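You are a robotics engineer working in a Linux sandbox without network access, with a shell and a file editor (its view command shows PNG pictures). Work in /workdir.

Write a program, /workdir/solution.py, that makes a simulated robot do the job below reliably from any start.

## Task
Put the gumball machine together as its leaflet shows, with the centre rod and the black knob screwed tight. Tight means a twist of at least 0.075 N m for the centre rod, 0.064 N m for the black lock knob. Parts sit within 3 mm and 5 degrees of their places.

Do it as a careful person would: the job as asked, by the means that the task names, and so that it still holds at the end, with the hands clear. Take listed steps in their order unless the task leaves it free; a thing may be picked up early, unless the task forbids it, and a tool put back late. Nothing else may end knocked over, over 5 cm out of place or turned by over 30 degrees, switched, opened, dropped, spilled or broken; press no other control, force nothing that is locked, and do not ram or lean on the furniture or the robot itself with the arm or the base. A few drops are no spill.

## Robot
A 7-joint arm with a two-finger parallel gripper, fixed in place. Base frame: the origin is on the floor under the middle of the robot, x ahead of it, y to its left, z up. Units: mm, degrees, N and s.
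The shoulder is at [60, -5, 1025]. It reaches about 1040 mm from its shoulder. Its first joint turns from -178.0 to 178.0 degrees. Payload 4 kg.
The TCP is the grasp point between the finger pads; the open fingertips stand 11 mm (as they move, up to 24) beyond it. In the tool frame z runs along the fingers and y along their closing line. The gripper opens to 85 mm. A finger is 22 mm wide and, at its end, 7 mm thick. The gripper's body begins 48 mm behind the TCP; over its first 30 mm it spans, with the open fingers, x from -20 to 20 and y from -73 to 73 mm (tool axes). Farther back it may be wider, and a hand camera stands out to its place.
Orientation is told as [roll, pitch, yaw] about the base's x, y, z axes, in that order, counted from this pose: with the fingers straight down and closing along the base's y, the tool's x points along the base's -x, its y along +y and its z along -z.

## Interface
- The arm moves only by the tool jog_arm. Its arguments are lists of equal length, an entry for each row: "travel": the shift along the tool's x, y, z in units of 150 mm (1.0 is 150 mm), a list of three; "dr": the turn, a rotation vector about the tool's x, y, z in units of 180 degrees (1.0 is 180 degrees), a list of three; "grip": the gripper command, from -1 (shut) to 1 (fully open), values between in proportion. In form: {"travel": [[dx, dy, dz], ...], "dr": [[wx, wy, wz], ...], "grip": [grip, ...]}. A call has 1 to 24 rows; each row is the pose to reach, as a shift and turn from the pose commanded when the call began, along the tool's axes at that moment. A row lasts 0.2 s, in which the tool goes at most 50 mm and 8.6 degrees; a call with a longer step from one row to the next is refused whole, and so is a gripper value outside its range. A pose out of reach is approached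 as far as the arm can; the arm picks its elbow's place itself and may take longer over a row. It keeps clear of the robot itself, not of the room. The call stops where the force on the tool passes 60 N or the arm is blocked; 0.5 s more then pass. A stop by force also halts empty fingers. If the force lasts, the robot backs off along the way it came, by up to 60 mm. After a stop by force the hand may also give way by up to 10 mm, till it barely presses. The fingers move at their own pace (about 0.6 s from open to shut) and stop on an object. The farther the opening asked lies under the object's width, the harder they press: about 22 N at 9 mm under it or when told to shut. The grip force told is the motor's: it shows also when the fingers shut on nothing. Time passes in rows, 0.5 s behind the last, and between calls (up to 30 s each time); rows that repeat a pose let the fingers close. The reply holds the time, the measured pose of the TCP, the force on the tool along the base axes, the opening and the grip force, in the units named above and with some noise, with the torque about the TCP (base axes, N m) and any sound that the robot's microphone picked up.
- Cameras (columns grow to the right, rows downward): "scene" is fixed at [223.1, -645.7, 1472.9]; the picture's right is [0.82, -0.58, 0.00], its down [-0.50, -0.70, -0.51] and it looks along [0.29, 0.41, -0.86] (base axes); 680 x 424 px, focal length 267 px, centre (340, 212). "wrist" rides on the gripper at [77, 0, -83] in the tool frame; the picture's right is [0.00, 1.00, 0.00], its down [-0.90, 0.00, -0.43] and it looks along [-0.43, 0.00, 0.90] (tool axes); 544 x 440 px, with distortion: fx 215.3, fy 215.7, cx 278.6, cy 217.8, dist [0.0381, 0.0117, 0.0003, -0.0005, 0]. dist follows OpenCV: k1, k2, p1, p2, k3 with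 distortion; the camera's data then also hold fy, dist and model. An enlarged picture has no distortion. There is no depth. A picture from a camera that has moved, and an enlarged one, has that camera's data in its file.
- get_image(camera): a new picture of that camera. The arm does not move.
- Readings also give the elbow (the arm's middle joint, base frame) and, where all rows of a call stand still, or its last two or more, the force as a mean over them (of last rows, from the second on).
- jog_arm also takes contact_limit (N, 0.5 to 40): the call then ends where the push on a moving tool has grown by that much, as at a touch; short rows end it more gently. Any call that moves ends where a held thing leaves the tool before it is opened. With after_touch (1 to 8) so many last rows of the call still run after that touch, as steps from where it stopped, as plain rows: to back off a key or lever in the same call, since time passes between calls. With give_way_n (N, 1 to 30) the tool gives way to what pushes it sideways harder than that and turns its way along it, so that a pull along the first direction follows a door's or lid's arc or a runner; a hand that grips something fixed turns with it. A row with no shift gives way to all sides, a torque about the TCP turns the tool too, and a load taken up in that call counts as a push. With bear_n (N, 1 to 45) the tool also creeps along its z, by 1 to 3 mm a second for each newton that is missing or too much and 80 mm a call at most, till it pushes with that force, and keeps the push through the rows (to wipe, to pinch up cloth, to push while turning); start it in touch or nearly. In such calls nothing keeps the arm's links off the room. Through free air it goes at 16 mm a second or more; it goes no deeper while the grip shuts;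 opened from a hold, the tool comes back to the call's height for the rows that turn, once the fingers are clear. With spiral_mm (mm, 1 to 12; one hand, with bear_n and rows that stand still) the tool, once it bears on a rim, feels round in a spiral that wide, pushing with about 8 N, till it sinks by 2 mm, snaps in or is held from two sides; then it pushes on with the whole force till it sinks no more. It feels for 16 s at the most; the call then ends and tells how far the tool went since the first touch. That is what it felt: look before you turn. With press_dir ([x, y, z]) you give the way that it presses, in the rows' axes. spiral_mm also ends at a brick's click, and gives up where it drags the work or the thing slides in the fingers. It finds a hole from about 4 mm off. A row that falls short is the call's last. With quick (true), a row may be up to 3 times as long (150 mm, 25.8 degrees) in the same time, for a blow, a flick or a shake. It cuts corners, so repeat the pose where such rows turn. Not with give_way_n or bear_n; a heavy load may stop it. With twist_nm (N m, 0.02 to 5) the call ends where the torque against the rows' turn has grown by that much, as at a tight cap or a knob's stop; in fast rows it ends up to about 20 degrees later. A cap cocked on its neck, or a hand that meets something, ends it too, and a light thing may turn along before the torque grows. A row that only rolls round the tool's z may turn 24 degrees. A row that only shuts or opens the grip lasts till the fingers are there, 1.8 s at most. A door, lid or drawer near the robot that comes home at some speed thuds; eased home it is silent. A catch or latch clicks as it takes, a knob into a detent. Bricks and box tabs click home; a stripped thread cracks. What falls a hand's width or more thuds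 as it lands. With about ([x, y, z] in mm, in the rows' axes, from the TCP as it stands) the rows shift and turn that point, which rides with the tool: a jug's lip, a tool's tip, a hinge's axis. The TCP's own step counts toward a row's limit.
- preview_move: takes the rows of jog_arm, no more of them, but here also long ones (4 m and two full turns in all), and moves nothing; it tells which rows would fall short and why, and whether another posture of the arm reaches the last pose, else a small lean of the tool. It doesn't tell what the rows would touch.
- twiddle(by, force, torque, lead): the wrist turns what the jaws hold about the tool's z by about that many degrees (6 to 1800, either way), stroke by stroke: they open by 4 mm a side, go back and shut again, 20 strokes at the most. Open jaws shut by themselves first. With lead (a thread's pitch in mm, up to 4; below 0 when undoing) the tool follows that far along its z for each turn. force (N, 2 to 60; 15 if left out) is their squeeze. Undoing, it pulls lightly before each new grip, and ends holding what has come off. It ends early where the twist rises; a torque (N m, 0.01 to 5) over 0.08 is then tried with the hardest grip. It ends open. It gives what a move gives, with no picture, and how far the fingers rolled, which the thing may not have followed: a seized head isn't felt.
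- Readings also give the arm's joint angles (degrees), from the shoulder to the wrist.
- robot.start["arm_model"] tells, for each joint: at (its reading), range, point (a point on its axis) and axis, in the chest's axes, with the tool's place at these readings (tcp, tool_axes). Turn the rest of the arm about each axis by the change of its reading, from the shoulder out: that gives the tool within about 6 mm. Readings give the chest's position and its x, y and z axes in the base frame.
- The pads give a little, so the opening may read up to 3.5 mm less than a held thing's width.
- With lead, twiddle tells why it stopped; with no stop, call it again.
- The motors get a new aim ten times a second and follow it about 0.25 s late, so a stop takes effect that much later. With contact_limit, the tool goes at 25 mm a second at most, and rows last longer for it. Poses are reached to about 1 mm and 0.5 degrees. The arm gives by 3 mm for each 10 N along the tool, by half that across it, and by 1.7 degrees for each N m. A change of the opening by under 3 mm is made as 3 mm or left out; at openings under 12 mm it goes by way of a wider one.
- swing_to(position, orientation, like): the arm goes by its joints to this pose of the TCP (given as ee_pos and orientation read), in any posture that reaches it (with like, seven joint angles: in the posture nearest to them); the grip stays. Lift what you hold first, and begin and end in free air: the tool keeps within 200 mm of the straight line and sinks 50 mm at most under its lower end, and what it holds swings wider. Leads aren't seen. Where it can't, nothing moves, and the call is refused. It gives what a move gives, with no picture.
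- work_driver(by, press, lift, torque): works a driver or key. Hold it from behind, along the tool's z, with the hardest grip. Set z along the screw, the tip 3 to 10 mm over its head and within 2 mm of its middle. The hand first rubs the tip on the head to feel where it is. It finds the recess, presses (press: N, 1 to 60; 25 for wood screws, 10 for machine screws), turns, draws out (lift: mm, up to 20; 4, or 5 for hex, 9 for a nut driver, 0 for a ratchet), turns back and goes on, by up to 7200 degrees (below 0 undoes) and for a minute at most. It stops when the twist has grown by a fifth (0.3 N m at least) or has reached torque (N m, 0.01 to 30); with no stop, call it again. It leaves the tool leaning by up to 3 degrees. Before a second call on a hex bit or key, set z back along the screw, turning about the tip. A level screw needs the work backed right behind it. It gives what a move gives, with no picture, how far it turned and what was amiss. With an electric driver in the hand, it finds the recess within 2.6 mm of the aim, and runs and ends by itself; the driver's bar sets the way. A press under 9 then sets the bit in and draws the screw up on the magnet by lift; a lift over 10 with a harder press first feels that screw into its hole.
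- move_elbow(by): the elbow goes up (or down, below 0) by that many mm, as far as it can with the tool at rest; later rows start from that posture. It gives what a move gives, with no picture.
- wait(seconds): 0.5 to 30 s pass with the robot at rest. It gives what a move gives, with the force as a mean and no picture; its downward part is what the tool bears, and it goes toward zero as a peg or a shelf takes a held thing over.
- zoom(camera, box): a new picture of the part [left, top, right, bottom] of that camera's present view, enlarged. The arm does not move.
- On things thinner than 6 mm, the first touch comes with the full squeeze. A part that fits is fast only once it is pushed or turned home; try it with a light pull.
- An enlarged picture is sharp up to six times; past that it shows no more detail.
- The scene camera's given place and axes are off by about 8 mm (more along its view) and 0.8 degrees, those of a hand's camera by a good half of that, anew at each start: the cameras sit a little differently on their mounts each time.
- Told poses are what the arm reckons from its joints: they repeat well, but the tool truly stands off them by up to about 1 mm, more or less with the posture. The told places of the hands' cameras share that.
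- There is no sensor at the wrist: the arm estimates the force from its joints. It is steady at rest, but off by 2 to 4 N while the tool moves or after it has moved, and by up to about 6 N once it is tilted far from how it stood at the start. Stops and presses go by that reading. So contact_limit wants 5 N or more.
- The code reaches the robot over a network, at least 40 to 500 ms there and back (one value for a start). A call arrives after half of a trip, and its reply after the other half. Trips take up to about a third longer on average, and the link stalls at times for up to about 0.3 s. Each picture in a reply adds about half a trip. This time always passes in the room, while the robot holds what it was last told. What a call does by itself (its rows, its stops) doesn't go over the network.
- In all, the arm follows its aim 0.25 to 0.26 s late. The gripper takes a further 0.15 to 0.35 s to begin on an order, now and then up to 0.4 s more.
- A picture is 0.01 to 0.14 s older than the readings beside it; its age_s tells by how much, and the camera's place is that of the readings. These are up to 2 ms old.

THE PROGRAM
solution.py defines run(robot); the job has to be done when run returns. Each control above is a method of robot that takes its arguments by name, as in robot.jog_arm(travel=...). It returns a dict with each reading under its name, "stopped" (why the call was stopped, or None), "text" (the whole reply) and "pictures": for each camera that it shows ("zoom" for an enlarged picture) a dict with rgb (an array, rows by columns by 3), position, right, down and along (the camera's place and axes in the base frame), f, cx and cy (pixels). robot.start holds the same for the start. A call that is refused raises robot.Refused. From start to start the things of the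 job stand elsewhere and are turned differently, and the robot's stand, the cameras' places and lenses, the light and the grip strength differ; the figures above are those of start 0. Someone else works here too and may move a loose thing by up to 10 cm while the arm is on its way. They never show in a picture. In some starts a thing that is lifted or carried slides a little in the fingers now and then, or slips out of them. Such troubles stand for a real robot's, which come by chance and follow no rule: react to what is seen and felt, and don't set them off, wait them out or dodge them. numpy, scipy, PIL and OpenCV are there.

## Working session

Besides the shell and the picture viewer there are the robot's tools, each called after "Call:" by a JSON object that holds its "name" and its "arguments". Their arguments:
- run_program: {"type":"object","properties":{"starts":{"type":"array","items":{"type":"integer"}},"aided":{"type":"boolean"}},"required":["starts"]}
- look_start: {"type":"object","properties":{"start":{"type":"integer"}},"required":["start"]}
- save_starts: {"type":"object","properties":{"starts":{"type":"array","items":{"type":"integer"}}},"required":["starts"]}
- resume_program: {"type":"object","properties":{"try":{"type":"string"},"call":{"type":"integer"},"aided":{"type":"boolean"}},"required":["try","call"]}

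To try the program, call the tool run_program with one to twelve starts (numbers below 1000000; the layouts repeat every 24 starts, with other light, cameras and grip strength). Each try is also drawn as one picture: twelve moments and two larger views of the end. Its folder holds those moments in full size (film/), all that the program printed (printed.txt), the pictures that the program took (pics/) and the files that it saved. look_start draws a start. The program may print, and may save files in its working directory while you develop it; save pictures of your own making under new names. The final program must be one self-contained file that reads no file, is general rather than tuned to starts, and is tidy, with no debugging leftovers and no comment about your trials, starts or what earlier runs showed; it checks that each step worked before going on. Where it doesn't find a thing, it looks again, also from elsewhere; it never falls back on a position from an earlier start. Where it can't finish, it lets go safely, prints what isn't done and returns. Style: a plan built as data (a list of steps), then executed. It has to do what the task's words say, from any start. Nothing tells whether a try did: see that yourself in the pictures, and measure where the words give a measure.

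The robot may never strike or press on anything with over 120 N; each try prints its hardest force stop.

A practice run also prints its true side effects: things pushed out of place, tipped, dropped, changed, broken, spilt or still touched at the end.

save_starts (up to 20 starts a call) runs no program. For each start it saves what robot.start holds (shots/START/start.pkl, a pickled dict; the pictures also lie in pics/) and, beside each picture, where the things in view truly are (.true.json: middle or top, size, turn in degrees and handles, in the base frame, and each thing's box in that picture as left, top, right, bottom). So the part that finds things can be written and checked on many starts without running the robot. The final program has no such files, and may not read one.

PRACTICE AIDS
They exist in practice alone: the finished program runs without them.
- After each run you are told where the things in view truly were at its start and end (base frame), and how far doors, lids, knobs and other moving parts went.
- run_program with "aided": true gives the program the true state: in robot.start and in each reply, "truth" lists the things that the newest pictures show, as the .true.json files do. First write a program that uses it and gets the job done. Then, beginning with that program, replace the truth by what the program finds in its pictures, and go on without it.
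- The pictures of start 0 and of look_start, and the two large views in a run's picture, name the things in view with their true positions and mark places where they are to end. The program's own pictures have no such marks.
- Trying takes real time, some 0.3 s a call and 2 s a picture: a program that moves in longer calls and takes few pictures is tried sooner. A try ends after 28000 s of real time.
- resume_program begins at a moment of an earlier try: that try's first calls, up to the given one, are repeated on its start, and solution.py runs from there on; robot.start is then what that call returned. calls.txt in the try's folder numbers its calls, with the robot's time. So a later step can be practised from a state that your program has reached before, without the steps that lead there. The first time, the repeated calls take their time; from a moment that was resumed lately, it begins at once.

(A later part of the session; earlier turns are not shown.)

```bash
cd /workdir; cat src/a_frames.py src/b_models.py
```

```text
"""Puts the gumball machine together in the order of its leaflet.

Every part has an edge model that is fitted to pictures of the hand camera: where it lies, how
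it sits in the fingers, and whether it has come to rest in its place. Lengths are in mm, angles
in degrees, and a pose is a 4 x 4 matrix.
"""
import copy
from dataclasses import dataclass, replace
from functools import cached_property, lru_cache
from itertools import islice

import cv2
import numpy as np
from scipy.spatial.transform import Rotation


class Setback(Exception):
    """Something did not work out; the step may be tried again."""


# ---------------------------------------------------------------------------------- frames

X, Y, Z = np.eye(3)


def length(v):
    return np.sqrt(np.einsum("...i,...i", v, v))


def unit(v):
    return v / (length(v)[..., None] + 1e-12)


def wrap(angle, period=360):
    return (angle + period / 2) % period - period / 2


def angle_between(a, b):
    return np.degrees(np.arccos(np.clip(unit(a) @ unit(b), -1, 1)))


def bearing(v):
    return np.degrees(np.arctan2(v[1], v[0]))


def toward(angle):
    return np.array([np.cos(np.radians(angle)), np.sin(np.radians(angle)), 0.0])


def shift(offset):
    pose = np.eye(4)
    pose[:3, 3] = offset
    return pose


def turn(rotation, centre=(0, 0, 0)):
    """The turn by a rotation vector about a point."""
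    pose = np.eye(4)
    pose[:3, :3] = cv2.Rodrigues(np.radians(np.asarray(rotation, float)))[0]
    pose[:3, 3] = centre - pose[:3, :3] @ centre
    return pose


def raised(pose, height):
    return shift(Z * height) @ pose


def standing(place, yaw=0.0):
    return shift(place) @ turn(Z * yaw)


def inverse(pose):
    result = np.eye(4)
    result[:3, :3] = pose[:3, :3].T
    result[:3, 3] = -pose[:3, :3].T @ pose[:3, 3]
    return result


def apply(pose, points):
    points = np.asarray(points, float)
    return cv2.transform(points.reshape(-1, 1, 3), pose[:3]).reshape(points.shape) if points.size else points


def place_of(pose):
    return pose[:3, 3]


def yaw_of(pose):
    return bearing(pose[:3, 0])


def lean_of(pose):
    return angle_between(pose[:3, 2], Z)


def rotation_of(pose):
    return Rotation.from_matrix(pose[:3, :3]).as_rotvec(degrees=True)


def gap_between(a, b):
    """The distance and the angle between two poses."""
    step = inverse(a) @ b
    return length(place_of(step)), length(rotation_of(step))


def motion(amounts):
    """Three shifts and three turns as a pose."""
    return shift(amounts[:3]) @ turn(amounts[3:])


def hand_pose(place, facing, tilt=0.0):
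    """Fingers down with the camera on the side `facing`, the tips tilted toward that side."""
    return standing(place, facing) @ turn(X * 180) @ turn(Y * tilt)


# ---------------------------------------------------------------------------------- shapes

SIGHT_STEPS = np.geomspace(0.8, 220, 56)


def within(points, low, high):
    inside = True
    for axis, (least, most) in enumerate(zip(low, high)):
        inside = inside & (points[..., axis] > least) & (points[..., axis] < most)
    return inside


def line(a, b, spacing=2.5):
    """Points along a straight edge, each with the edge's direction."""
    a, b = np.array(a, float), np.array(b, float)
    count = max(2, round(np.linalg.norm(b - a) / spacing))
    points = a + (b - a) * ((np.arange(count) + 0.5) / count)[:, None]
    return np.hstack([points, np.tile(unit(b - a), (count, 1))])


def ring(radius, z, x=0.0, y=0.0, span=(0, 360), count=None):
    count = count or int(np.clip(radius * 2.2, 24, 90))
    angles = span[0] + (np.arange(count) + 0.5) / count * (span[1] - span[0])
    out = np.array([toward(angle) for angle in angles])
    return np.hstack([out * radius + (x, y, z), np.cross(Z, out)])


def rectangle(x0, x1, y0, y1, z, corner=0.0, spacing=2.5):
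    a, b, c, d = x0 + corner, x1 - corner, y0 + corner, y1 - corner
    edges = [line((a, y, z), (b, y, z), spacing) for y in (y0, y1)]
    edges += [line((x, c, z), (x, d, z), spacing) for x in (x0, x1)]
    if corner:
        edges += [ring(corner, z, x, y, (90 * k, 90 * k + 90), 3)
                  for k, (x, y) in enumerate([(b, d), (a, d), (a, c), (b, c)])]
    return np.vstack(edges)


def uprights(xs, ys, z0, z1, spacing=2.5):
    return np.vstack([line((x, y, z0), (x, y, z1), spacing) for x in xs for y in ys])


def moved(pose, edges):
    return np.concatenate([apply(pose, edges[..., :3]), edges[..., 3:] @ pose[:3, :3].T], -1)


def box(x0, x1, y0, y1, z0, z1, corner=0.0):
    """A solid: a box with rounded upright edges; the last entry is the radius of a bore."""
    return ((x0 + x1) / 2, (y0 + y1) / 2, (z0 + z1) / 2,
            abs(x1 - x0) / 2, abs(y1 - y0) / 2, abs(z1 - z0) / 2, corner, 0.0)


def tube(bore, radius, z0, z1):
    return box(-radius, radius, -radius, radius, z0, z1, radius)[:-1] + (bore,)


class Shape:
    """Solids, for room and for what they hide, and the edges that a picture shows of them."""

    def __init__(self, solids, top=(), others=(), pillars=(), ball=None, paint=None, swatch=None,
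                 period=0, disc=False, faint=0.36):
        self.solids = np.array(solids, float)
        self.top = np.vstack([np.zeros((0, 6)), *top])        # edges that always show from above
        self.others = np.vstack([np.zeros((0, 6)), *others])
        self.pillars = pillars                                # (radius, z0, z1) of upright cylinders
        self.ball = ball                                      # (radius, z) of a glass sphere
        self.paint = paint                                    # the colour at the swatch's points
        self.swatch = None if swatch is None else swatch[:, :3]
        self.period = period                                  # the turn after which it looks the same
        self.disc = disc                                      # round, but for some marks
        self.faint = faint                                    # with less support it counts as not seen
        self.low = (self.solids[:, :3] - self.solids[:, 3:6]).min(0)
        self.high = (self.solids[:, :3] + self.solids[:, 3:6]).max(0)
        self.centre = (self.low + self.high) / 2
        self.radius = np.linalg.norm(self.high - self.centre)

    def distance(self, points, cap):
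        """How far points lie outside the solids, up to a cap; below zero inside."""
        nearest = np.full(len(points), float(cap))
        reach = max(cap, 0)
        near = np.flatnonzero(within(points, self.low - reach, self.high + reach))
        for x, y, z, dx, dy, dz, corner, bore in self.solids if len(near) else ():
            close = near[abs(points[near, 2] - z) < dz + reach]
            u, v, w = (abs(points[close] - (x, y, z)) - (dx - corner, dy - corner, dz)).T
            side = np.hypot(np.maximum(u, 0), np.maximum(v, 0)) + np.minimum(np.maximum(u, v), 0) - corner
            if bore:
                side = np.maximum(side, bore - corner - side)
            gap = np.hypot(np.maximum(side, 0), np.maximum(w, 0)) + np.minimum(np.maximum(side, w), 0)
            nearest[close] = np.minimum(nearest[close], gap)
        return nearest

    @cached_property
    def skin(self):
        """Points all over the solids' surface."""
        patches = []
        for x, y, z, dx, dy, dz, corner, _ in self.solids:
            spacing = np.clip(min(dx, dy) / 3, 4, 14)
            rim = rectangle(x - dx, x + dx, y - dy, y + dy, 0, min(corner, dx, dy), spacing)[:, :3]
            if corner == dx:
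                rim = ring(dx, 0, x, y, count=max(12, int(6.3 * dx / spacing)))[:, :3]
            elif not corner:
                rim = np.vstack([rim, [(x + a, y + b, 0) for a in (-dx, dx) for b in (-dy, dy)]])
            patches += [rim + Z * level for level in np.linspace(z - dz, z + dz, int(2 * dz / spacing) + 2)]
        return np.vstack(patches)

    def around(self, point, reach):
        """The same shape with only the edges near a point."""
        part = copy.copy(self)
        part.top, part.others = (edges[length(edges[:, :3] - point) < reach] for edges in (self.top, self.others))
        part.pillars = [pillar for pillar in self.pillars if pillar[2] > point[2] - reach]
        part.paint = None
        return part

    def outlines(self, eyes):
        """The edges of the round sides as seen from each of some places."""
        found = [np.zeros((len(eyes), 0, 6))]
        side = unit(np.cross(Z, eyes))[:, None]
        for radius, z0, z1 in self.pillars:
            axis = line(Z * z0, Z * z1)
            sight = np.maximum(np.linalg.norm(eyes[:, :2], axis=1), radius)[:, None, None]
            sine = radius / sight
            for sign in (1, -1):
                offset = radius * (sign * side * np.sqrt(1 - sine ** 2) + np.cross(side, Z) * sine)
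                found.append(axis + np.concatenate([offset, 0 * offset], 2))
        if self.ball:
            radius, z = self.ball
            back = (eyes - Z * z)[:, None]
            sine = radius / np.linalg.norm(back, axis=2, keepdims=True)
            up = np.cross(unit(back), side)
            cos, sin = ring(1, 0, count=90).T[:2, :, None]
            points = Z * z + radius * (unit(back) * sine + (side * cos + up * sin) * np.sqrt(1 - sine ** 2))
            found.append(np.concatenate([points, up * cos - side * sin], 2))
        return np.concatenate(found, 1)

    def edges(self, eye):
        """The edges that the shape itself does not hide from an eye."""
        edges = np.vstack([self.top, self.others, self.outlines(eye[None])[0]])
        return edges if self.ball else edges[~self.hides(edges[:, :3], eye, -0.1)]

    def hides(self, points, eye, margin):
        """Which lines of sight from points to an eye come within a margin of the solids."""
        sight = eye - points
        closest = np.clip(((self.centre - points) * unit(sight)).sum(1), 0, length(sight))
        hidden = length(points + unit(sight) * closest[:, None] - self.centre) < self.radius
        steps = np.minimum(SIGHT_STEPS + max(margin, 0) * 4, length(sight[hidden])[:, None] - 30)
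        samples = points[hidden, None] + unit(sight[hidden])[:, None] * steps[..., None]
        hidden[hidden] = (self.distance(samples.reshape(-1, 3), margin) < margin).reshape(steps.shape).any(1)
        return hidden


def face_plate(height):
    """The solid and the edges of the plate by which a front part slides in the rails."""
    top = ([line((-28, y, height - 0.2), (28, y, height - 0.2), 2.5) for y in (-3.8, -0.2)]
           + [line((x, -2.8, height - 0.2), (x, -1.2, height - 0.2), 0.12) for x in (-29.8, 29.8)])
    return (box(-29.7, 29.7, -3.7, -0.3, 0.3, height - 0.3), np.vstack(top),
            np.vstack([uprights((-29.8, 29.8), (-3.8, -0.2), 2, height - 1, spacing=3.5),
                       rectangle(-29.8, 29.8, -3.8, -0.2, 0.2, spacing=3.5)]))


def body_shape():
    sides = (1, -1)
    return Shape(
        [box(-60, 60, -66, 60, 0, 11, 15), box(-47.5, 47.5, -47.5, 47.5, 11, 93.6, 12), tube(0, 8, 94, 127)]
        + [box(30.6 * s, 37 * s, -57.6, -47, 11, 93) for s in sides]
        + [box(25.2 * s, 30.6 * s, -57.6, -53.3, 11, 93) for s in sides],
        top=[rectangle(-47.6, 47.6, -47.6, 47.6, 93.9, 12), ring(6.4, 129, count=36), ring(5.3, 129, count=36)]
        + [rectangle(33.2 * s, 37 * s, -57.6, -46.6, 94.4, spacing=1.5) for s in sides]
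        + [line((25.4 * s, -57.6, 94.4), (30.4 * s, -57.6, 94.4), 1.2) for s in sides],
        others=[rectangle(-59.4, 59.4, -65.4, 59.4, 11.2, 15, spacing=3.5),
                uprights((-37, -25.2, 25.2, 37), (-57.7,), 14, 92, spacing=5)],
        paint="red", swatch=rectangle(-36, 36, -36, 36, 94, spacing=18), period=360)


def chute_shape():
    plate, plate_top, plate_sides = face_plate(35)
    return Shape(
        [plate, box(-16.4, 16.4, -27.5, -25.6, 1.9, 17.6), box(-16.4, 16.4, -27.5, -4, 1.9, 3.3)]
        + [box(14.8 * s, 16.4 * s, -25.6, -4, 1.9, 19.5) for s in (1, -1)],
        top=[plate_top, line((-15.5, -27.7, 17.8), (15.5, -27.7, 17.8), 1.8)]
        + [line((x, -24.5, 19.7), (x, -5.5, 19.7), 1.8) for x in (-16.55, -14.65, 14.65, 16.55)],
        others=[plate_sides, rectangle(-16.6, 16.6, -27.7, -4, 1.7, spacing=3.5),
                uprights((-16.6, 16.6), (-27.7,), 3, 17, spacing=3.5)],
        paint="plain", swatch=rectangle(-15, 15, -25, -2, 20, spacing=10), period=360)


def coin_shape():
    plate, plate_top, plate_sides = face_plate(47)
    boss = moved(shift((0, 0, 18)) @ turn(X * 90), ring(13, 9.7))
    return Shape(
        [plate, box(-4.6, 4.6, -27.4, -9.5, 6, 26.6), box(-9.5, 9.5, -9.5, -4, 9.5, 26.5)],
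        top=[plate_top, rectangle(-4.8, 4.8, -27.6, -9.8, 26.8, 2.3, spacing=1.2)],
        others=[plate_sides, boss],
        paint="gold", swatch=np.vstack([line((-26, -2, 47), (26, -2, 47), 9), line((0, -24, 29), (0, -12, 29), 4)]),
        period=360)


def wheel_shape():
    pockets = [ring(11.4, 10, *toward(angle)[:2] * 30) for angle in (0, 120, 240)]
    return Shape([tube(8.8, 45.9, 0, 9.9), tube(8.8, 14.9, 10, 20), tube(8.8, 13, 20, 21.9)],
                 top=[ring(46, 10), ring(8.7, 22), ring(13, 22), *pockets],
                 others=[ring(46, 0), ring(15, 20)], paint="light", swatch=ring(43.5, 10, count=12), period=120, disc=True)


def plate_shape():
    springs = [line((27, y + side, 3.7), (42, y + side, 3.7)) for y in (-7, 0, 7) for side in (-1.5, 1.5)]
    return Shape([tube(15.7, 50, 0, 2.5), tube(15.7, 20.4, 2.5, 14.9), box(26, 43, -8, 8, 2.5, 3.5)],
                 top=[ring(50.1, 2.6), ring(15.6, 15), ring(20.5, 15), ring(10.7, 2.7, -31.5, count=48)],
                 others=[ring(20.5, 2.7), *springs], paint="plain", swatch=ring(46, 3, count=12),
                 period=360, disc=True)


def tray_shape():
    return Shape([box(-118, 118, -158, 158, 0, 1, 14)]
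                 + [box(112 * s, 119 * s, -150, 150, 0, 11.5) for s in (1, -1)]
                 + [box(-110, 110, 152 * s, 159 * s, 0, 11.5) for s in (1, -1)],
                 top=[rectangle(-119.5, 119.5, -159.5, 159.5, 11.6, 12, spacing=8)],
                 others=[rectangle(-114.5, 114.5, -154.5, 154.5, 11.6, 8, spacing=8)],
                 paint="plain", swatch=rectangle(-105, 105, -145, 145, 4, spacing=40), period=180, faint=0.26)


def leaflet_shape():
    width, height, lean = 212, 303, 29
    sheet = turn(X * (90 - lean))
    slabs = [(z, (z + 20) * np.tan(np.radians(lean))) for z in np.arange(0, 250, 20)]
    return Shape([box(1 - width, width - 1, y + 1, 188, z, z + 20) for z, y in slabs],
                 top=[moved(sheet, line((-width, 0, 0), (width, 0, 0), 6))]
                 + [moved(sheet, line((x, 0, 0), (x, height / 3, 0), 2.5)) for x in (-width, width)],
                 paint="light", swatch=moved(sheet, line((9 - width, 4, 0), (width - 9, 4, 0), 30)),
                 period=360, faint=0.3)


SHAPES = {
    "body": body_shape(),
    "chute": chute_shape(),
    "coin mechanism": coin_shape(),
    "hopper": Shape([tube(8.8, 53, 0, 3.9), tube(52.8, 55.9, 3.5, 23.9)],
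                    top=[ring(56, 24), ring(52.7, 24), ring(8.7, 4, count=36)], others=[ring(56, 3.5)],
                    paint="red", swatch=ring(28, 4, count=12)),
    "dosing wheel": wheel_shape(),
    "brush plate": plate_shape(),
    "centre rod": Shape([tube(0, 3.9, 0, 125), tube(0, 6.9, 10, 14), tube(0, 7.7, 40, 69.8)],
                        top=[ring(3, 126.8, count=16), ring(7.85, 69.9)],
                        others=[ring(7.85, 39.9), ring(7, 14.1), ring(4, 113.5, count=16), ring(4, 70, count=16)],
                        pillars=[(4, 72, 123), (8.15, 41, 69), (4, 15, 38), (4, 2, 9)], faint=0.33),
    "globe": Shape([tube(46, 49, 0, 10), tube(48, 57, 10, 24), tube(56, 61, 24, 62), tube(50, 58, 62, 76),
                    tube(38, 50, 76, 86), tube(27, 42, 86, 92), tube(26.4, 29, 92, 104)],
                   top=[ring(26.4, 103.8), ring(26.4, 91.7)], others=[ring(29, 103.9), ring(45.8, 0.4)],
                   ball=(60.9, 44), faint=0.16),
    "lid": Shape([tube(4.8, 24, 0, 8), tube(4.8, 34.8, 8, 9.9), tube(4.8, 24, 10, 14), tube(4.8, 12.9, 14, 25.9)],
                 top=[ring(35, 10), ring(13, 26), ring(4.7, 26)], others=[ring(13, 17)],
                 paint="red", swatch=ring(26, 14, count=12)),
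    "knob": Shape([tube(0, 14.1, 0, 14.4), tube(0, 9, 14, 17.5)],
                  top=[ring(14.3, 14.5, count=48)], others=[ring(14.3, 0.2, count=48)], pillars=[(14.5, 1, 14)],
                  paint="dark", swatch=ring(10, 16, count=10)),
    "first tray": tray_shape(),
    "second tray": tray_shape(),
    "leaflet": leaflet_shape(),
}


def finger_length(opening):
    """How far the fingertips stand beyond the TCP; they swing forward as they close."""
    return np.sqrt(57.15 ** 2 - (opening / 2 - 5) ** 2) - 32.9


@lru_cache(maxsize=None)
def hand_shape(opening):
    half, tip = opening / 2, finger_length(opening)
    solids = [box(-20, 20, -64, 64, -78, -48), box(-38, 38, -45, 45, -140, -78, 30), tube(0, 48, -310, -135),
              box(60, 103, -19, 19, -116, -76), box(38, 85, -48, 48, -175, -112), box(-68, -38, -22, 22, -175, -115)]
    for side in (1, -1):
        solids += [box(-11, 11, side * half, side * (half + 7.5), tip - 20, tip),
                   box(-11, 11, side * half, side * (half + 13), tip - 38, tip - 20),
                   box(-14, 14, side * (half + 2), side * (half + 31), tip - 56, tip - 38),
                   box(-20, 20, side * half * 0.6, side * (half + 16), -48, tip - 40),
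                   box(-14, 14, side * half, side * (0.55 * half + 50), -48, tip - 52)]
    return Shape(solids)


@dataclass
class Thing:
    shape: Shape
    pose: np.ndarray

    @property
    def middle(self):
        return apply(self.pose, self.shape.centre)

    def room_to(self, other, cap):
        """How far the other thing is away, up to a cap; below zero where they overlap."""
        if length(self.middle - other.middle) > self.shape.radius + other.shape.radius + cap:
            return cap
        return min(two.shape.distance(apply(inverse(two.pose) @ one.pose, one.shape.skin), cap).min()
                   for one, two in ((self, other), (other, self)))

    def covers(self, points):
        """Which points lie over or under its footprint."""
        local = apply(inverse(self.pose), points)[:, :2]
        if self.shape.period and not self.shape.disc:
            return within(local, self.shape.low[:2], self.shape.high[:2])
        return length(local) < self.shape.high[0]

    @property
    def bottom(self):
        return apply(self.pose, self.shape.skin)[:, 2].min()
```

```bash
cd /workdir; cat src/c_vision.py
```

```text
# -------------------------------------------------------------------------------- pictures

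DIRECTIONS = 12
SLACKS = (2, 5, 9)


def camera_pose(picture):
    pose = shift(picture["position"])
    axes = np.transpose([picture["right"], picture["down"], picture["along"]])
    pose[:3, :3] = Rotation.from_matrix(axes).as_matrix()
    return pose


class View:
    """A picture without distortion, with its camera's pose and the hand's pose and opening."""

    def __init__(self, picture, camera, tool=None, opening=None):
        self.rgb = np.asarray(picture["rgb"])
        self.lens = np.array([[picture["f"], 0, picture["cx"] - 0.5],
                              [0, picture.get("fy", picture["f"]), picture["cy"] - 0.5], [0, 0, 1]])
        self.camera, self.tool, self.opening = camera, tool, opening
        self.load = None        # the thing in the fingers
        self.size = np.array(self.rgb.shape[1::-1])
        self.spread = {}

    @property
    def eye(self):
        return place_of(self.camera)

    def project(self, points):
        matrix = self.lens @ inverse(self.camera)[:3]
        pixels = cv2.perspectiveTransform(points.reshape(-1, 1, 3), matrix) if points.size else points
        return pixels.reshape(*points.shape[:-1], 2)

    def onto_level(self, pixels, z):
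        """Where the pixels' lines of sight meet a level plane."""
        rays = np.c_[pixels, np.ones(len(pixels))] @ (self.camera[:3, :3] @ np.linalg.inv(self.lens)).T
        return self.eye + rays * ((z - self.eye[2]) / np.minimum(rays[:, 2], -1e-3))[:, None]

    def shows(self, pixels):
        return within(pixels, (3, 3), self.size - 6)

    def scale(self, point):
        """Pixels to the mm at a point."""
        return self.lens[0, 0] / max(apply(inverse(self.camera), point)[2], 1)

    def trace(self, edges):
        """The pixels of edge points and the edges' normals there."""
        pixels = self.project(edges[..., :3])
        along = unit(self.project(edges[..., :3] + 0.1 * edges[..., 3:]) - pixels)
        return pixels, along[..., ::-1] * (1, -1)

    def look_up(self, picture, pixels, outside, layer=0):
        """The values of a picture, or of layers of one, at pixels."""
        width, height = self.size
        column, row = np.moveaxis((pixels + 0.5).astype(np.int32), -1, 0)
        return np.where(self.shows(pixels), picture.take((layer * height + row) * width + column, mode="clip"), outside)

    @cached_property
    def tone(self):
        return cv2.GaussianBlur(np.sqrt(self.rgb.astype(np.float32)) * 16, (0, 0), 0.9)

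    @cached_property
    def contrast(self):
        """For each direction of the normal and each pixel, how clearly a sharp edge passes (0 to 255)."""
        gx, gy = (cv2.Sobel(self.tone, cv2.CV_32F, *order, scale=1 / 8) for order in ((1, 0), (0, 1)))
        xx, yy, xy = (cv2.GaussianBlur(np.einsum("ijk,ijk->ij", a, b), (0, 0), 0.8)
                      for a, b in ((gx, gx), (gy, gy), (gx, gy)))
        slope = np.sqrt(np.hypot(xx - yy, 2 * xy))
        ridge = np.maximum(slope - 0.8 * cv2.GaussianBlur(slope, (0, 0), 3), 0)
        strength = (255 * ridge / (ridge + 2.5 * np.median(slope) + 0.3)).astype(np.uint8)
        angle = (np.degrees(np.arctan2(2 * xy, xx - yy)) % 360 / 2).astype(np.uint8)
        match = np.cos(np.radians(np.arange(256) + 0.5 - np.arange(0, 180, 180 / DIRECTIONS)[:, None])) ** 16
        return [cv2.multiply(strength, cv2.LUT(angle, table), scale=1 / 255) for table in (255 * match).astype(np.uint8)]

    def evidence(self, pixels, normals, slack):
        """How clearly (0 to 1) an edge of the right direction passes within `slack` pixels of each pixel."""
        slack = min(SLACKS, key=lambda known: abs(known - slack))
        if slack not in self.spread:
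            disc = cv2.getStructuringElement(cv2.MORPH_ELLIPSE, (slack // 2 * 2 + 1,) * 2)
            self.spread[slack] = np.array([cv2.GaussianBlur(cv2.dilate(layer, disc), (0, 0), slack / 2.5)
                                           for layer in self.contrast])
        angle = np.arctan2(normals[..., 1], normals[..., 0], dtype=np.float32)
        layer = (angle * (DIRECTIONS / np.pi) + DIRECTIONS + 0.5).astype(np.int32) % DIRECTIONS
        return self.look_up(self.spread[slack], pixels, 0, layer) / np.float32(255)

    def offsets(self, pixels, normals, reach):
        """How far along its normal the best edge lies from each pixel, and how much it counts."""
        steps = np.arange(-reach - 1, reach + 1.01, 0.5)
        along = normals[:, ::-1] * (1, -1)
        profile = 0
        for aside in (-3, -1.5, 0, 1.5, 3):
            grid = ((pixels + along * aside)[:, None] + normals[:, None] * steps[:, None]).astype(np.float32)
            profile = profile + cv2.remap(self.tone, grid, None, cv2.INTER_LINEAR, borderMode=cv2.BORDER_REPLICATE) / 5
        slope = length(profile[:, 2:] - profile[:, :-2])
        left, middle, right, steps = slope[:, :-2], slope[:, 1:-1], slope[:, 2:], steps[2:-2]
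        merit = np.sqrt(middle) * ((middle >= left) & (middle >= right)) * np.exp(-(steps / reach) ** 2)
        best = np.arange(len(pixels)), merit.argmax(1)
        left, middle, right = left[best], middle[best], right[best]
        fraction = np.clip((right - left) / (4 * middle - 2 * left - 2 * right + 1e-6), -0.5, 0.5)
        weight = (merit[best] > 0) * middle ** 2 / (middle ** 2 + (2.5 * self.grain) ** 2)
        return steps[best[1]] + fraction / 2, weight * self.shows(pixels)

    @cached_property
    def grain(self):
        return float(np.median(length(np.diff(self.tone[::3], axis=1)))) + 0.15

    @cached_property
    def paints(self):
        colour = cv2.GaussianBlur(self.rgb.astype(np.float32), (0, 0), 0.8) + 4
        red, green, blue = colour.transpose(2, 0, 1)
        value = (red + green + blue) / 3
        around = cv2.resize(cv2.medianBlur(cv2.resize(value.astype(np.uint8), (68, 55)), 31), self.size) + 1.0
        span = np.maximum.reduce([red, green, blue]) - np.minimum.reduce([red, green, blue])
        gold = (red > 1.35 * blue) & (green > 1.3 * blue) & (green > 0.55 * red) & (red > 0.92 * green)
        glare = (value > 1.3 * around) & (cv2.blur(gold.astype(np.float32), (13, 13)) > 0.05)
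        return {"red": (red > 1.45 * green) & (red > 1.45 * blue) & (green < 1.35 * blue), "gold": gold | glare,
                "light": (span < 0.45 * value) & (value > 0.9 * around),
                "dark": value < 0.8 * around, "plain": span < 0.3 * value}

    def busy(self, points, reach):
        """How clearly (0 to 1) any edge shows near each of some points; fully outside the picture."""
        size = int(2 * reach * self.scale(points.mean(0))) + 1
        edges = cv2.dilate(cv2.blur(np.max(self.contrast, 0), (3, 3)), np.ones((size, size), np.uint8))
        return self.look_up(edges, self.project(points), 255) / 255

    def painted(self, points, paint):
        """Which of the points have a colour; those outside the picture count half."""
        return self.look_up(self.paints[paint], self.project(points), 0.5)


@dataclass
class Fit:
    pose: np.ndarray
    support: float      # how well the edges in view agree with the pictures, 0 to 1
    seen: float         # the share of the edges that is in view
    merit: float        # the sum of what speaks for the pose, less what chance would give


def edges_in_view(shape, pose, view, blinds=()):
    """The shape's edges that a view shows past the hand and other things, and their share."""
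    edges = moved(pose, shape.edges(apply(inverse(pose), view.eye)))
    count = len(edges)
    edges = edges[view.shows(view.project(edges[:, :3]))]
    if view.tool is not None:
        blinds = [*blinds, (hand_shape(round(view.opening)), view.tool, 0.4)]
    if view.load and view.load.shape is not shape and not view.load.shape.ball:
        blinds = [*blinds, (view.load.shape, view.load.pose, 1.0)]
    for blind, where, margin in blinds:
        back = inverse(where)
        edges = edges[~blind.hides(apply(back, edges[:, :3]), apply(back, view.eye), margin)]
    return edges, len(edges) / max(count, 1)


def pixel_rates(view, points, axes):
    """How the points' pixels move with the six small motions in the frame `axes`."""
    pixels, back = view.project(points), inverse(axes)
    return np.stack([view.project(apply(axes @ motion(0.01 * step) @ back, points)) - pixels
                     for step in np.eye(6)], 2) / 0.01


def search(sights, axes, spread, count=3):
    """The best few distinct motions within `spread` that lay the edges onto the pictures' edges."""
    free = spread > 0
    random = np.random.default_rng(0)
    traces = []
    for view, edges in sights:
        edges = edges[::len(edges) * len(sights) // 240 + 1]
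        traces.append((view, *view.trace(edges), pixel_rates(view, edges[:, :3], axes)))
    sway = np.sqrt(np.mean(np.vstack([(rates ** 2).sum(1) for *_, rates in traces]), 0)) + 1e-6

    def best_around(centre, ranges, tries):
        pixels = np.maximum(ranges * sway, 1)[free]
        slack = max(1, 1.3 * (np.prod(2 * pixels) / tries) ** (1 / free.sum()))
        amounts = centre + np.vstack([np.zeros(6), random.uniform(-1, 1, (tries, 6)) * ranges])
        scores = sum(view.evidence(at + (amounts @ rates.reshape(-1, 6).T).reshape(-1, *at.shape), normals, slack).sum(1)
                     for view, at, normals, rates in traces)
        return amounts[np.argsort(-scores)], min(slack, 9)

    ranked, slack = best_around(np.zeros(6), spread, 3000)
    found = []
    while len(ranked) and len(found) < count:
        near = np.minimum(spread, 2 * slack / sway)
        found.append(best_around(ranked[0], near, 800)[0][0])
        ranked = ranked[(abs(ranked - ranked[0]) * sway).max(1) > 2.5 * slack]
    return found


def misfit(view, edges, reach):
    """The edges' normals in the picture, their offsets from its edges, and robust weights."""
    pixels, normals = view.trace(edges)
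    offsets, weights = view.offsets(pixels, normals, reach)
    return normals, offsets, weights / (1 + (offsets / (reach / 3.5)) ** 2)


def settle(sights, axes, spread):
    """The small motion that lays the edges exactly onto the pictures' edges."""
    total = np.eye(4)
    stiffness = np.diag(1 / np.maximum(spread, 1e-4) ** 2)
    for reach in (5, 4, 3, 3, 2, 2, 2):
        left, right = stiffness.copy(), np.zeros(6)
        for view, edges in sights:
            edges = moved(total, edges)
            normals, offsets, weights = misfit(view, edges, reach)
            rates = np.einsum("mi,mij->mj", normals, pixel_rates(view, edges[:, :3], axes))
            left += (rates.T * weights) @ rates / 4
            right += (rates.T * weights) @ offsets / 4
        total = axes @ motion(np.linalg.solve(left, right)) @ inverse(axes) @ total
    return total


def judge(shape, pose, views, blinds=(), slack=2):
    scores, shares, colours = [np.zeros(0)], [0.0], []
    for view in views:
        edges, share = edges_in_view(shape, pose, view, blinds)
        if len(edges) > 10:
            scores.append(view.evidence(*view.trace(edges), slack))
            shares.append(share)
            if shape.paint:
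                colours.append(view.painted(apply(pose, shape.swatch), shape.paint).mean())
    scores = np.concatenate(scores)
    colour = min(1, 0.3 + 1.4 * np.mean(colours)) if colours else 1
    scores *= colour
    return Fit(pose, scores.sum() / max(len(scores), 1), max(shares), (scores - 0.15).sum())


def fit(shape, pose, views, spread, blinds=(), axes=None, give=None, trust=1.03):
    """Fits a shape near a pose.

    `spread` is the range searched for the three shifts and three turns in the frame `axes` (the
    base's axes at the shape's middle, if none is given), and `give` how readily each of them
    yields in the fine fit. A pose farther off has to be `trust` times as good as the nearest.
    """
    def sights_at(where):
        sights = [(view, edges_in_view(shape, where, view, blinds)[0]) for view in views]
        return [(view, edges) for view, edges in sights if len(edges) > 10]

    def settled(amounts):
        guess = axes @ motion(amounts) @ inverse(axes) @ pose
        for _ in range(2):
            guess = settle(sights_at(guess), axes, np.array(give or spread, float)) @ guess
        return judge(shape, guess, views, blinds)

    axes = shift(apply(pose, shape.centre)) if axes is None else axes
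    sights = sights_at(pose)
    if not sights:
        return Fit(pose, 0.0, 0.0, 0.0)
    nearest = settled(np.zeros(6))
    best = max(map(settled, search(sights, axes, np.array(spread, float))), key=lambda found: found.merit)
    return best if best.merit > trust * nearest.merit else nearest


def best_turned(shape, pose, views, step, blinds=()):
    """The pose, turned about its own axis by that multiple of a step at which it looks right."""
    turned = [pose @ turn(Z * yaw) for yaw in np.arange(0, shape.period, step)]
    return max(turned, key=lambda pose: judge(shape, pose, views, blinds, 5).support)


def scan(shape, rest, view, taken=(), count=4):
    """The likeliest poses in a view, with their scores, of a shape that lies like `rest` anywhere.

    Places within the `taken` things are left out.
    """
    def scores(pose, shifts, samples):
        outlines = shape.outlines(apply(inverse(pose), view.eye - shifts))
        chosen = np.linspace(0, len(shape.top) + outlines.shape[1] - 1, samples).astype(int)
        top = moved(pose, shape.top[chosen[chosen < len(shape.top)]])
        edges = np.concatenate([np.broadcast_to(top, (len(shifts), *top.shape)),
                                moved(pose, outlines[:, chosen[len(top):] - len(shape.top)])], 1)
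        edges[..., :3] += shifts[:, None]
        return view.evidence(*view.trace(edges), stride + 1).mean(1)

    stride = 4 if shape.radius < 150 else 8
    anchor = apply(rest, shape.top[:, :3].mean(0))
    grid = np.mgrid[2:view.size[0]:stride, 2:view.size[1]:stride].reshape(2, -1).T
    if shape.radius < 40:
        busy = cv2.blur(np.max(view.contrast, 0), (int(shape.radius * view.scale(anchor)) + 3,) * 2)
        busy = view.look_up(busy, grid, 0)
        grid = grid[busy > np.quantile(busy, 0.6)]
    spots = view.onto_level(grid, anchor[2])
    spots = spots[length((spots - SHOULDER)[:, :2]) < 1150]
    for thing in taken:
        spots = spots[~thing.covers(spots)]
    yaws = [0] if shape.disc or not shape.period else np.arange(0, shape.period, np.clip(400 / shape.radius, 4, 10))
    found = []
    for yaw in yaws:
        pose, shifts = turn(Z * yaw, anchor) @ rest, spots - anchor
        colour = np.ones(len(shifts))
        if shape.paint:
            swatch = apply(pose, shape.swatch[::len(shape.swatch) // 8 + 1])
            colour = view.painted(swatch + shifts[:, None], shape.paint).mean(1)
        shifts, weight = shifts[colour > 0.3], np.minimum(1, 0.3 + colour[colour > 0.3])
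        for samples, kept in ((48, 600), (160, 60)) if len(yaws) == 1 else ((16, 700), (40, 100), (120, 5)):
            merit = weight * np.concatenate([scores(pose, some, samples)
                                             for some in np.array_split(shifts, len(shifts) // 1000 + 1)])
            best = np.argsort(-merit)[:kept]
            shifts, weight, merit = shifts[best], weight[best], merit[best]
        found += [(score, shift(offset) @ pose) for score, offset in zip(merit, shifts)]
    return distinct(shape, found, count)


def distinct(shape, found, count):
    """The best few of some scored poses, without those that repeat a better one."""
    kept = []
    for score, pose in sorted(found, key=lambda entry: -entry[0]):
        if all(length(apply(pose, shape.centre) - apply(other, shape.centre)) > max(10, shape.radius / 4)
               or not shape.disc and abs(wrap(yaw_of(pose) - yaw_of(other), shape.period or 1)) > 25
               for _, other in kept):
            kept.append((score, pose))
            if len(kept) == count:
                break
    return kept


def calibrate(shape, poses, views, mount):
    """The camera's pose on the hand, and the shape's pose, at which all views agree.

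    `poses` are the shape's poses as fitted to each view alone with the present `mount`.
    """
    marks = []
    for pose, view in zip(poses, views):
        edges = edges_in_view(shape, pose, view)[0]
        normals, offsets, weights = misfit(view, edges, 2)
        pixels = view.project(edges[:, :3]) + normals * offsets[:, None]
        marks.append((apply(inverse(pose), edges[:, :3]), pixels, normals, np.sqrt(weights)))

    def errors(amounts):
        pose = poses[0] @ motion(amounts[6:])
        for view in views:
            view.camera = view.tool @ mount @ motion(amounts[:6])
        return np.concatenate([((view.project(apply(pose, points)) - pixels) * normals).sum(1) * weights
                               for view, (points, pixels, normals, weights) in zip(views, marks)])

    amounts = np.zeros(12)
    stiffness = np.diag([0.1] * 3 + [10] * 3 + [0] * 3 + [1e6, 1e6, 0])
    for _ in range(6):
        now = errors(amounts)
        rates = np.array([(errors(amounts + 0.01 * step) - now) / 0.01 for step in np.eye(12)])
        amounts -= np.linalg.solve(rates @ rates.T + stiffness, rates @ now + stiffness @ amounts)
    return mount @ motion(amounts[:6]), poses[0] @ motion(amounts[6:]), np.sqrt(np.mean(errors(amounts) ** 2))
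```

```bash
cd /workdir; cat src/d_arm.py src/e_room.py src/f_grasps.py
```

```text
# ------------------------------------------------------------------------------------- arm

SHOULDER = np.array([60.0, 0.0, 1025.0])
UPPER_ARM, FOREARM, HAND = 420.8, 314.4, 309.5
LONGEST_REACH, STEEPEST_NOD, WIDEST_ROLL = 724, 110, 162
WIDEST_OPENING = 85.2


def wrist_of(pose):
    return place_of(pose) - pose[:3, 2] * HAND - SHOULDER


def facing_of(pose):
    """The side of the hand on which the camera is."""
    return bearing(pose[:3, 0] + np.cross(Z, pose[:3, 1]))


def tilt_of(pose):
    """The rotation vector by which the fingers are tilted from straight down."""
    return unit(np.cross(pose[:3, 2], Z)) * (180 - lean_of(pose))


def roll_of(pose):
    return wrap(facing_of(pose) - bearing(wrist_of(pose)))


def posture_for(pose):
    """The joints' angles at a pose, with the elbow up."""
    def corner(a, b, opposite):
        return np.degrees(np.arccos(np.clip((a * a + b * b - opposite ** 2) / (2 * a * b), -1, 1)))

    def swivel(start, end, axis):
        return np.degrees(np.arctan2(np.cross(start, end) @ axis, start @ end))

    wrist, fingers = wrist_of(pose), pose[:3, 2]
    lift = angle_between(wrist, Z) - corner(UPPER_ARM, length(wrist), FOREARM)
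    bend = 180 - corner(UPPER_ARM, FOREARM, length(wrist))
    across = toward(bearing(wrist) + 90)
    forearm = turn(across * (lift + bend))[:3, 2]
    hinge = np.cross(forearm, fingers)
    side = 1 if hinge @ across > 0 else -1
    return [bearing(wrist), lift, 0, bend, swivel(across, side * hinge, -forearm),
            side * angle_between(forearm, fingers), swivel(side * hinge, -pose[:3, 1], -fingers)]


def reachable(pose, slack=0.0):
    return (330 - slack < length(wrist_of(pose)) < LONGEST_REACH + slack
            and abs(roll_of(pose)) < WIDEST_ROLL + slack and posture_for(pose)[5] < STEEPEST_NOD + slack)


def drawn_in(pose):
    """The pose, drawn toward the robot as far as the arm's length calls for."""
    wrist = wrist_of(pose)
    allowed = np.sqrt(max((LONGEST_REACH - 4) ** 2 - wrist[2] ** 2, 0))
    return shift(toward(bearing(wrist)) * min(0, allowed - length(wrist[:2]))) @ pose


def home(outward):
    """A pose high over the near edge of the table."""
    return hand_pose(SHOULDER + toward(outward) * 450 + Z * 100, outward)


def path(start, goal, stride, twist):
    """Poses on the straight way to a goal, rolling the way round that the last joint allows."""
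    spin = roll_of(goal) - roll_of(start) + wrap(bearing(wrist_of(goal)) - bearing(wrist_of(start)))
    way, tilt, sway = place_of(goal - start), tilt_of(start), tilt_of(goal) - tilt_of(start)
    count = int(max(length(way) / stride, (abs(spin) + length(sway)) / twist)) + 1
    return [shift(place_of(start) + way * share) @ turn(tilt + sway * share)
            @ hand_pose(0 * Z, facing_of(start) + spin * share) for share in np.arange(1, count + 1) / count]


class Arm:
    """The robot's controls, in terms of poses."""

    def __init__(self, robot):
        self.robot = robot
        self.grip = 1.0
        self.read(robot.start)
        self.lens = robot.start["pictures"]["wrist"]
        self.mount = inverse(self.pose) @ camera_pose(self.lens)

    def read(self, reply):
        self.pose = shift(reply["ee_pos"])
        self.pose[:3, :3] = Rotation.from_euler("xyz", reply["orientation"], degrees=True).as_matrix() * (-1, 1, -1)
        self.opening = reply["opening"]
        self.force = np.array(reply["force"])
        self.joints = np.array(reply["joint angles"])
        return reply

    def jog(self, start, poses, **options):
        """Runs rows to poses reckoned from `start`; tells why they stopped, if they did."""
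        steps = [inverse(start) @ pose for pose in poses]
        reply = self.read(self.robot.jog_arm(travel=[(place_of(step) / 150).tolist() for step in steps],
                                             dr=[(rotation_of(step) / 180).tolist() for step in steps],
                                             grip=[self.grip] * len(steps), **options))
        return reply["stopped"] or ("out of reach" if "out of reach" in reply["text"] else None)

    def follow(self, poses, **options):
        start = self.pose
        for part in np.array_split(poses, len(poses) // 23 + 1):
            stop = self.jog(start, [*part, part[-1]], **options)
            if stop:
                return stop
            start = part[-1]
        return None

    def move(self, *goals, stride=35):
        poses = [self.pose]
        for goal in goals:
            poses += path(poses[-1], goal, stride, 8)
        stop = self.follow(poses[1:])
        if stop:
            raise Setback(f"the arm stopped on its way ({stop})")

    def trim(self, goal):
        """Goes a short way to a goal, and takes up what is left of it."""
        for _ in range(4):
            distance, angle = gap_between(self.pose, goal)
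            if distance < 0.3 and angle < 0.25:
                return
            self.move(goal, stride=8)

    def feel(self, goal, stride, limit=7):
        """Moves toward a goal until something is touched; tells whether something was."""
        return self.follow(path(self.pose, goal, stride, 3), contact_limit=limit) is not None

    def open_to(self, opening):
        self.grip = float(np.clip(2 * opening / WIDEST_OPENING - 1, -1, 1))
        self.jog(self.pose, [self.pose] * 2)

    def twiddle(self, **options):
        """Turns what the fingers hold; tells whether the twist has stopped them."""
        stop = self.read(self.robot.twiddle(**options))["stopped"]
        self.grip = 2 * self.opening / WIDEST_OPENING - 1
        return "torque" in (stop or "")

    def unwind(self):
        """Rolls the open hand back from the end of the last joint."""
        excess = self.joints[6] - np.clip(self.joints[6], -110, 110)
        if excess:
            self.follow([self.pose @ turn(Z * excess * share) for share in np.linspace(0, 1, 10)[1:]])

    def folded_over(self):
        """Whether the wrist is bent the other way than the elbow-up posture has it."""
        return abs(self.joints[4]) > 100 or self.joints[5] < 0 and posture_for(self.pose)[5] > 45

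    def raise_elbow(self):
        if abs(self.joints[2]) > 20:
            self.read(self.robot.move_elbow(by=300))

    def swing(self, goal):
        """Goes to a pose in the elbow-up posture, whatever posture the arm is in."""
        angles = Rotation.from_matrix(goal[:3, :3] * (-1, 1, -1)).as_euler("xyz", degrees=True)
        self.read(self.robot.swing_to(position=place_of(goal).tolist(), orientation=angles.tolist(),
                                      like=[float(angle) for angle in posture_for(goal)]))

    def view(self, point, width):
        """A picture by the hand camera, enlarged so that it spans `width` at a point."""
        camera = self.pose @ self.mount
        whole = View(self.lens, camera)
        half = whole.size / 2 * np.clip(width * whole.scale(point) / whole.size[1], 0.15, 1)
        middle = np.clip(whole.project(point), half, whole.size - half)
        frame = np.rint([*(middle - half), *(middle + half)]).astype(int).tolist()
        return View(self.robot.zoom(camera="wrist", box=frame)["pictures"]["zoom"], camera, self.pose, self.opening)

    def vantage(self, point, distance, facing, tilt, slant):
        """The hand's pose from which the camera sees a point clear of the fingers, `slant` to one side."""
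        pose = hand_pose(point, facing, tilt)
        sight = (pose @ self.mount @ turn(X * 14) @ turn(Y * slant))[:3, 2]
        return drawn_in(shift(-sight * distance) @ pose @ shift(-place_of(self.mount)))


# ------------------------------------------------------------------------------------ room

TRAYS = ("first tray", "second tray")
FURNISHINGS = (*TRAYS, "leaflet")
FRONT_PARTS = ("chute", "coin mechanism")
PLAINEST_FIRST = ("hopper", "lid", "dosing wheel", "brush plate", "coin mechanism", "globe", "chute", "knob",
                  "centre rod")
TRAY_FLOOR = 4
TIGHT, AMPLE = 1.5, 8
SIDESTEPS = [0 * Z] + [toward(angle) * step for step in (40, 110) for angle in range(0, 360, 60)]


class Room:
    """What is known to stand on the table, and the ways past it."""

    def __init__(self):
        self.table = 740.0              # a common height, until the camera has measured it
        self.things = {}
        self.machine = ["body"]         # the things that have been put together
        self.lost = {}                  # where each missing thing was last known to be
        self.clutter = np.zeros((0, 3))     # places on the trays that did not look bare

    def others(self, *names):
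        return [thing for name, thing in self.things.items() if name not in names]

    def blinds(self, name):
        return [(thing.shape, thing.pose, 0.0) for thing in self.others(name, "globe", *FURNISHINGS)]

    def trays(self):
        return [self.things[name] for name in TRAYS if name in self.things]

    def lose(self, name):
        self.lost[name] = self.things.pop(name).middle

    def on_machine(self, pose):
        return pose[2, 3] > self.table + 9 and length((pose - self.things["body"].pose)[:2, 3]) < 55

    def move_machine(self, pose):
        step = pose @ inverse(self.things["body"].pose)
        for name in self.machine:
            self.things[name].pose = step @ self.things[name].pose

    def refit(self, name, pose, views, spread=5.0):
        """Fits a thing that rests near a pose to the views that show it; its height takes two of them."""
        shape = SHAPES[name]
        if name in FURNISHINGS:
            return fit(shape, pose, views, (3 * spread, 3 * spread, 0, 0, 0, spread), self.blinds(name))
        views = [view for view in views if view.shows(view.project(apply(pose, shape.centre)))]
        depth = float(len(views) > 1)
        pitch = 2 * spread * depth * (name in FRONT_PARTS and not self.on_machine(pose))
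        yaw = 1.4 * spread * bool(shape.period)
        return fit(shape, pose, views, (spread, spread, min(spread, 4) * depth, pitch, 0, yaw), self.blinds(name),
                   axes=pose @ shift(shape.centre), give=(spread, spread, 2 * depth, max(pitch, 0.2), 0.2, yaw))

    def locate(self, name, views):
        """Searches views for a thing, wherever it lies; tells whether it was found."""
        shape = SHAPES[name]
        large = name == "body" or name in FURNISHINGS
        rest = shift(Z * (self.table + (0 if large else 8 if name == "centre rod" else 2.5)))
        taken = self.others(name) if large else self.others(name, *TRAYS)
        guesses = distinct(shape, [guess for view in views for guess in scan(shape, rest, view, taken)], 6)
        poses = [pose for _, pose in guesses]
        if shape.disc:
            poses = [best_turned(shape, self.refit(name, pose, views).pose, views, 8) for pose in poses[:2]]
        fits = [self.refit(name, pose, views) for pose in poses]
        fits = [found for found in fits if found.seen > 0.4 and found.support > shape.faint + 0.02
                and all(Thing(shape, found.pose).room_to(thing, 0) > -3.4 for thing in taken)]
        if fits:
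            self.things[name] = Thing(shape, max(fits, key=lambda found: found.support).pose)
        return bool(fits)

    def tray_floors(self, spacing, border):
        """A grid of places over the trays' floors."""
        grid = np.mgrid[border - 110:110 - border + 1:spacing, border - 150:150 - border + 1:spacing].reshape(2, -1).T
        grid = np.c_[grid, np.full(len(grid), TRAY_FLOOR)]
        return np.vstack([np.zeros((0, 3))] + [apply(tray.pose, grid) for tray in self.trays()])

    def note_clutter(self, views):
        places = self.tray_floors(6, 8)
        if len(places):
            self.clutter = places[np.min([view.busy(places, 3) for view in views], 0) > 0.22]

    def crowding(self, ghosts, ignored, yielding=()):
        """What it costs that things pass so near to others; infinite if one that stays is in the way."""
        cost = 0.0
        for name, thing in self.things.items():
            room = AMPLE if name in ignored else min(ghost.room_to(thing, AMPLE) for ghost in ghosts)
            if room < TIGHT and name not in yielding:
                return np.inf
            cost += 10 if room < TIGHT else (AMPLE - room) / 3
        return cost

    def clearance(self, movers, pose, cap):
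        """The least room that things riding with a pose have to all others and to the table."""
        movers = [Thing(mover.shape, pose @ mover.pose) for mover in movers]
        return min([cap] + [mover.bottom - self.table for mover in movers]
                   + [mover.room_to(thing, cap) for mover in movers for thing in self.others()])

    def route(self, start, goal, movers):
        """Poses that lead to a goal clear of all things, as low as will do."""
        ends = [(place_of(end), self.clearance(movers, end, 16) - 1.5) for end in (start, goal)]

        def free(a, b):
            return all(reachable(pose, 6) and self.clearance(movers, pose, 16)
                       > min(most, *(room + slope * length(place_of(pose) - place) for place, room in ends))
                       for pose in path(a, b, 12, 8))

        def way_up(end, level):
            tops = (drawn_in(shift(offset) @ raised(end, max(level - end[2, 3], 0))) for offset in SIDESTEPS)
            return next(([top] for top in tops if free(end, top)), None)

        for most, slope in ((14, 0.1), (3, 0.0)):
            if free(start, goal):
                return [goal]
            for level in np.arange(min(start[2, 3], goal[2, 3]) + 25, self.table + 420, 25):
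                first = way_up(start, level)
                last = first and way_up(goal, level)
                if last and free(*first, *last):
                    return [*first, *last, goal]
        return None

# ---------------------------------------------------------------------------------- grasps

HOVER = 22


@dataclass(eq=False)
class Grasp:
    hand: np.ndarray        # the hand's pose in the part's frame
    width: float            # of the part between the pads
    opening: float          # of the fingers as they come and go
    drawback: float         # how much less sure it is than the best
    seats: bool             # whether it also serves to seat the part

    def rise(self, shape):
        """How far over the grasp the hand waits, with the fingertips clear of the part."""
        return shape.high[2] - apply(self.hand, Z * finger_length(self.width))[2] + HOVER

    def over(self, pose, height):
        """The hand's pose at a height over the grasp, along the axis of the part at a pose."""
        return pose @ shift(Z * height) @ self.hand

    def ends(self, pose, rise):
        return [self.over(pose, height) for height in (0, rise)]

    def ghosts(self, pose, rise):
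        """The open hand at some heights over a part's pose."""
        return [Thing(hand_shape(round(self.opening)), self.over(pose, height))
                for height in np.linspace(0, rise, int(rise / 25) + 2)]


def pinch(point, facing, tilt, width, spare, drawback, seats=True):
    """The grasp over a point that reaches down to that point's level."""
    aside = np.clip(tilt / 2, -5, 5)
    tips = np.array(point) + Z * (11 - abs(aside)) * abs(np.sin(np.radians(tilt)))
    hand = hand_pose(tips, facing, tilt) @ shift((aside, 0, -finger_length(width)))
    return Grasp(hand, width, width + 2 * spare, drawback, seats)


def round_grasps(width, level, tilts, spare=7, seats=True):
    return [pinch(Z * level, facing, tilt, width, spare, tilt / 8, seats)
            for tilt in tilts for facing in range(0, 360, 15)]


def front_grasps(width, levels, setback, height):
    """By what stands out in front of the face plate, or, just to move the part, by the plate's top."""
    return ([pinch((0, -setback - 16 * np.cos(np.radians(tilt)), level), 90, tilt, width, 5, abs(tilt - 19) / 10 + rank)
             for rank, level in enumerate(levels) for tilt in (19, 14, 26)]
            + [pinch((0, -2, height - 12), facing, tilt, 5, 7, 1 + abs(tilt) / 10, seats=False)
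               for facing in (0, 180) for tilt in (0, 15, -15)])


GRASPS = {
    "body": round_grasps(16, 101, [0]),
    "chute": front_grasps(34, (4, 8), 11, 35),
    "coin mechanism": front_grasps(10, (9, 15), 12, 47),
    "hopper": [pinch(toward(facing + side) * 54.2 + Z * 8, facing, tilt, 5, 7, tilt / 8)
               for tilt in (0, 15) for facing in range(0, 360, 15) for side in (90, -90)],
    "dosing wheel": round_grasps(29.5, 11.5, (0, 8, 15, 22, 30)),
    "brush plate": round_grasps(40, 4.7, (0, 8, 15, 22)),
    "centre rod": round_grasps(16, 59, [0]),
    "globe": round_grasps(58, 97.5, (0, 6, 12, 18)),
    "lid": round_grasps(26, 17, (0, 8, 15, 22)),
    "knob": round_grasps(28.5, 2.5, [0], 5) + round_grasps(28.5, 9.5, (0, 15), 5, seats=False),
}
```

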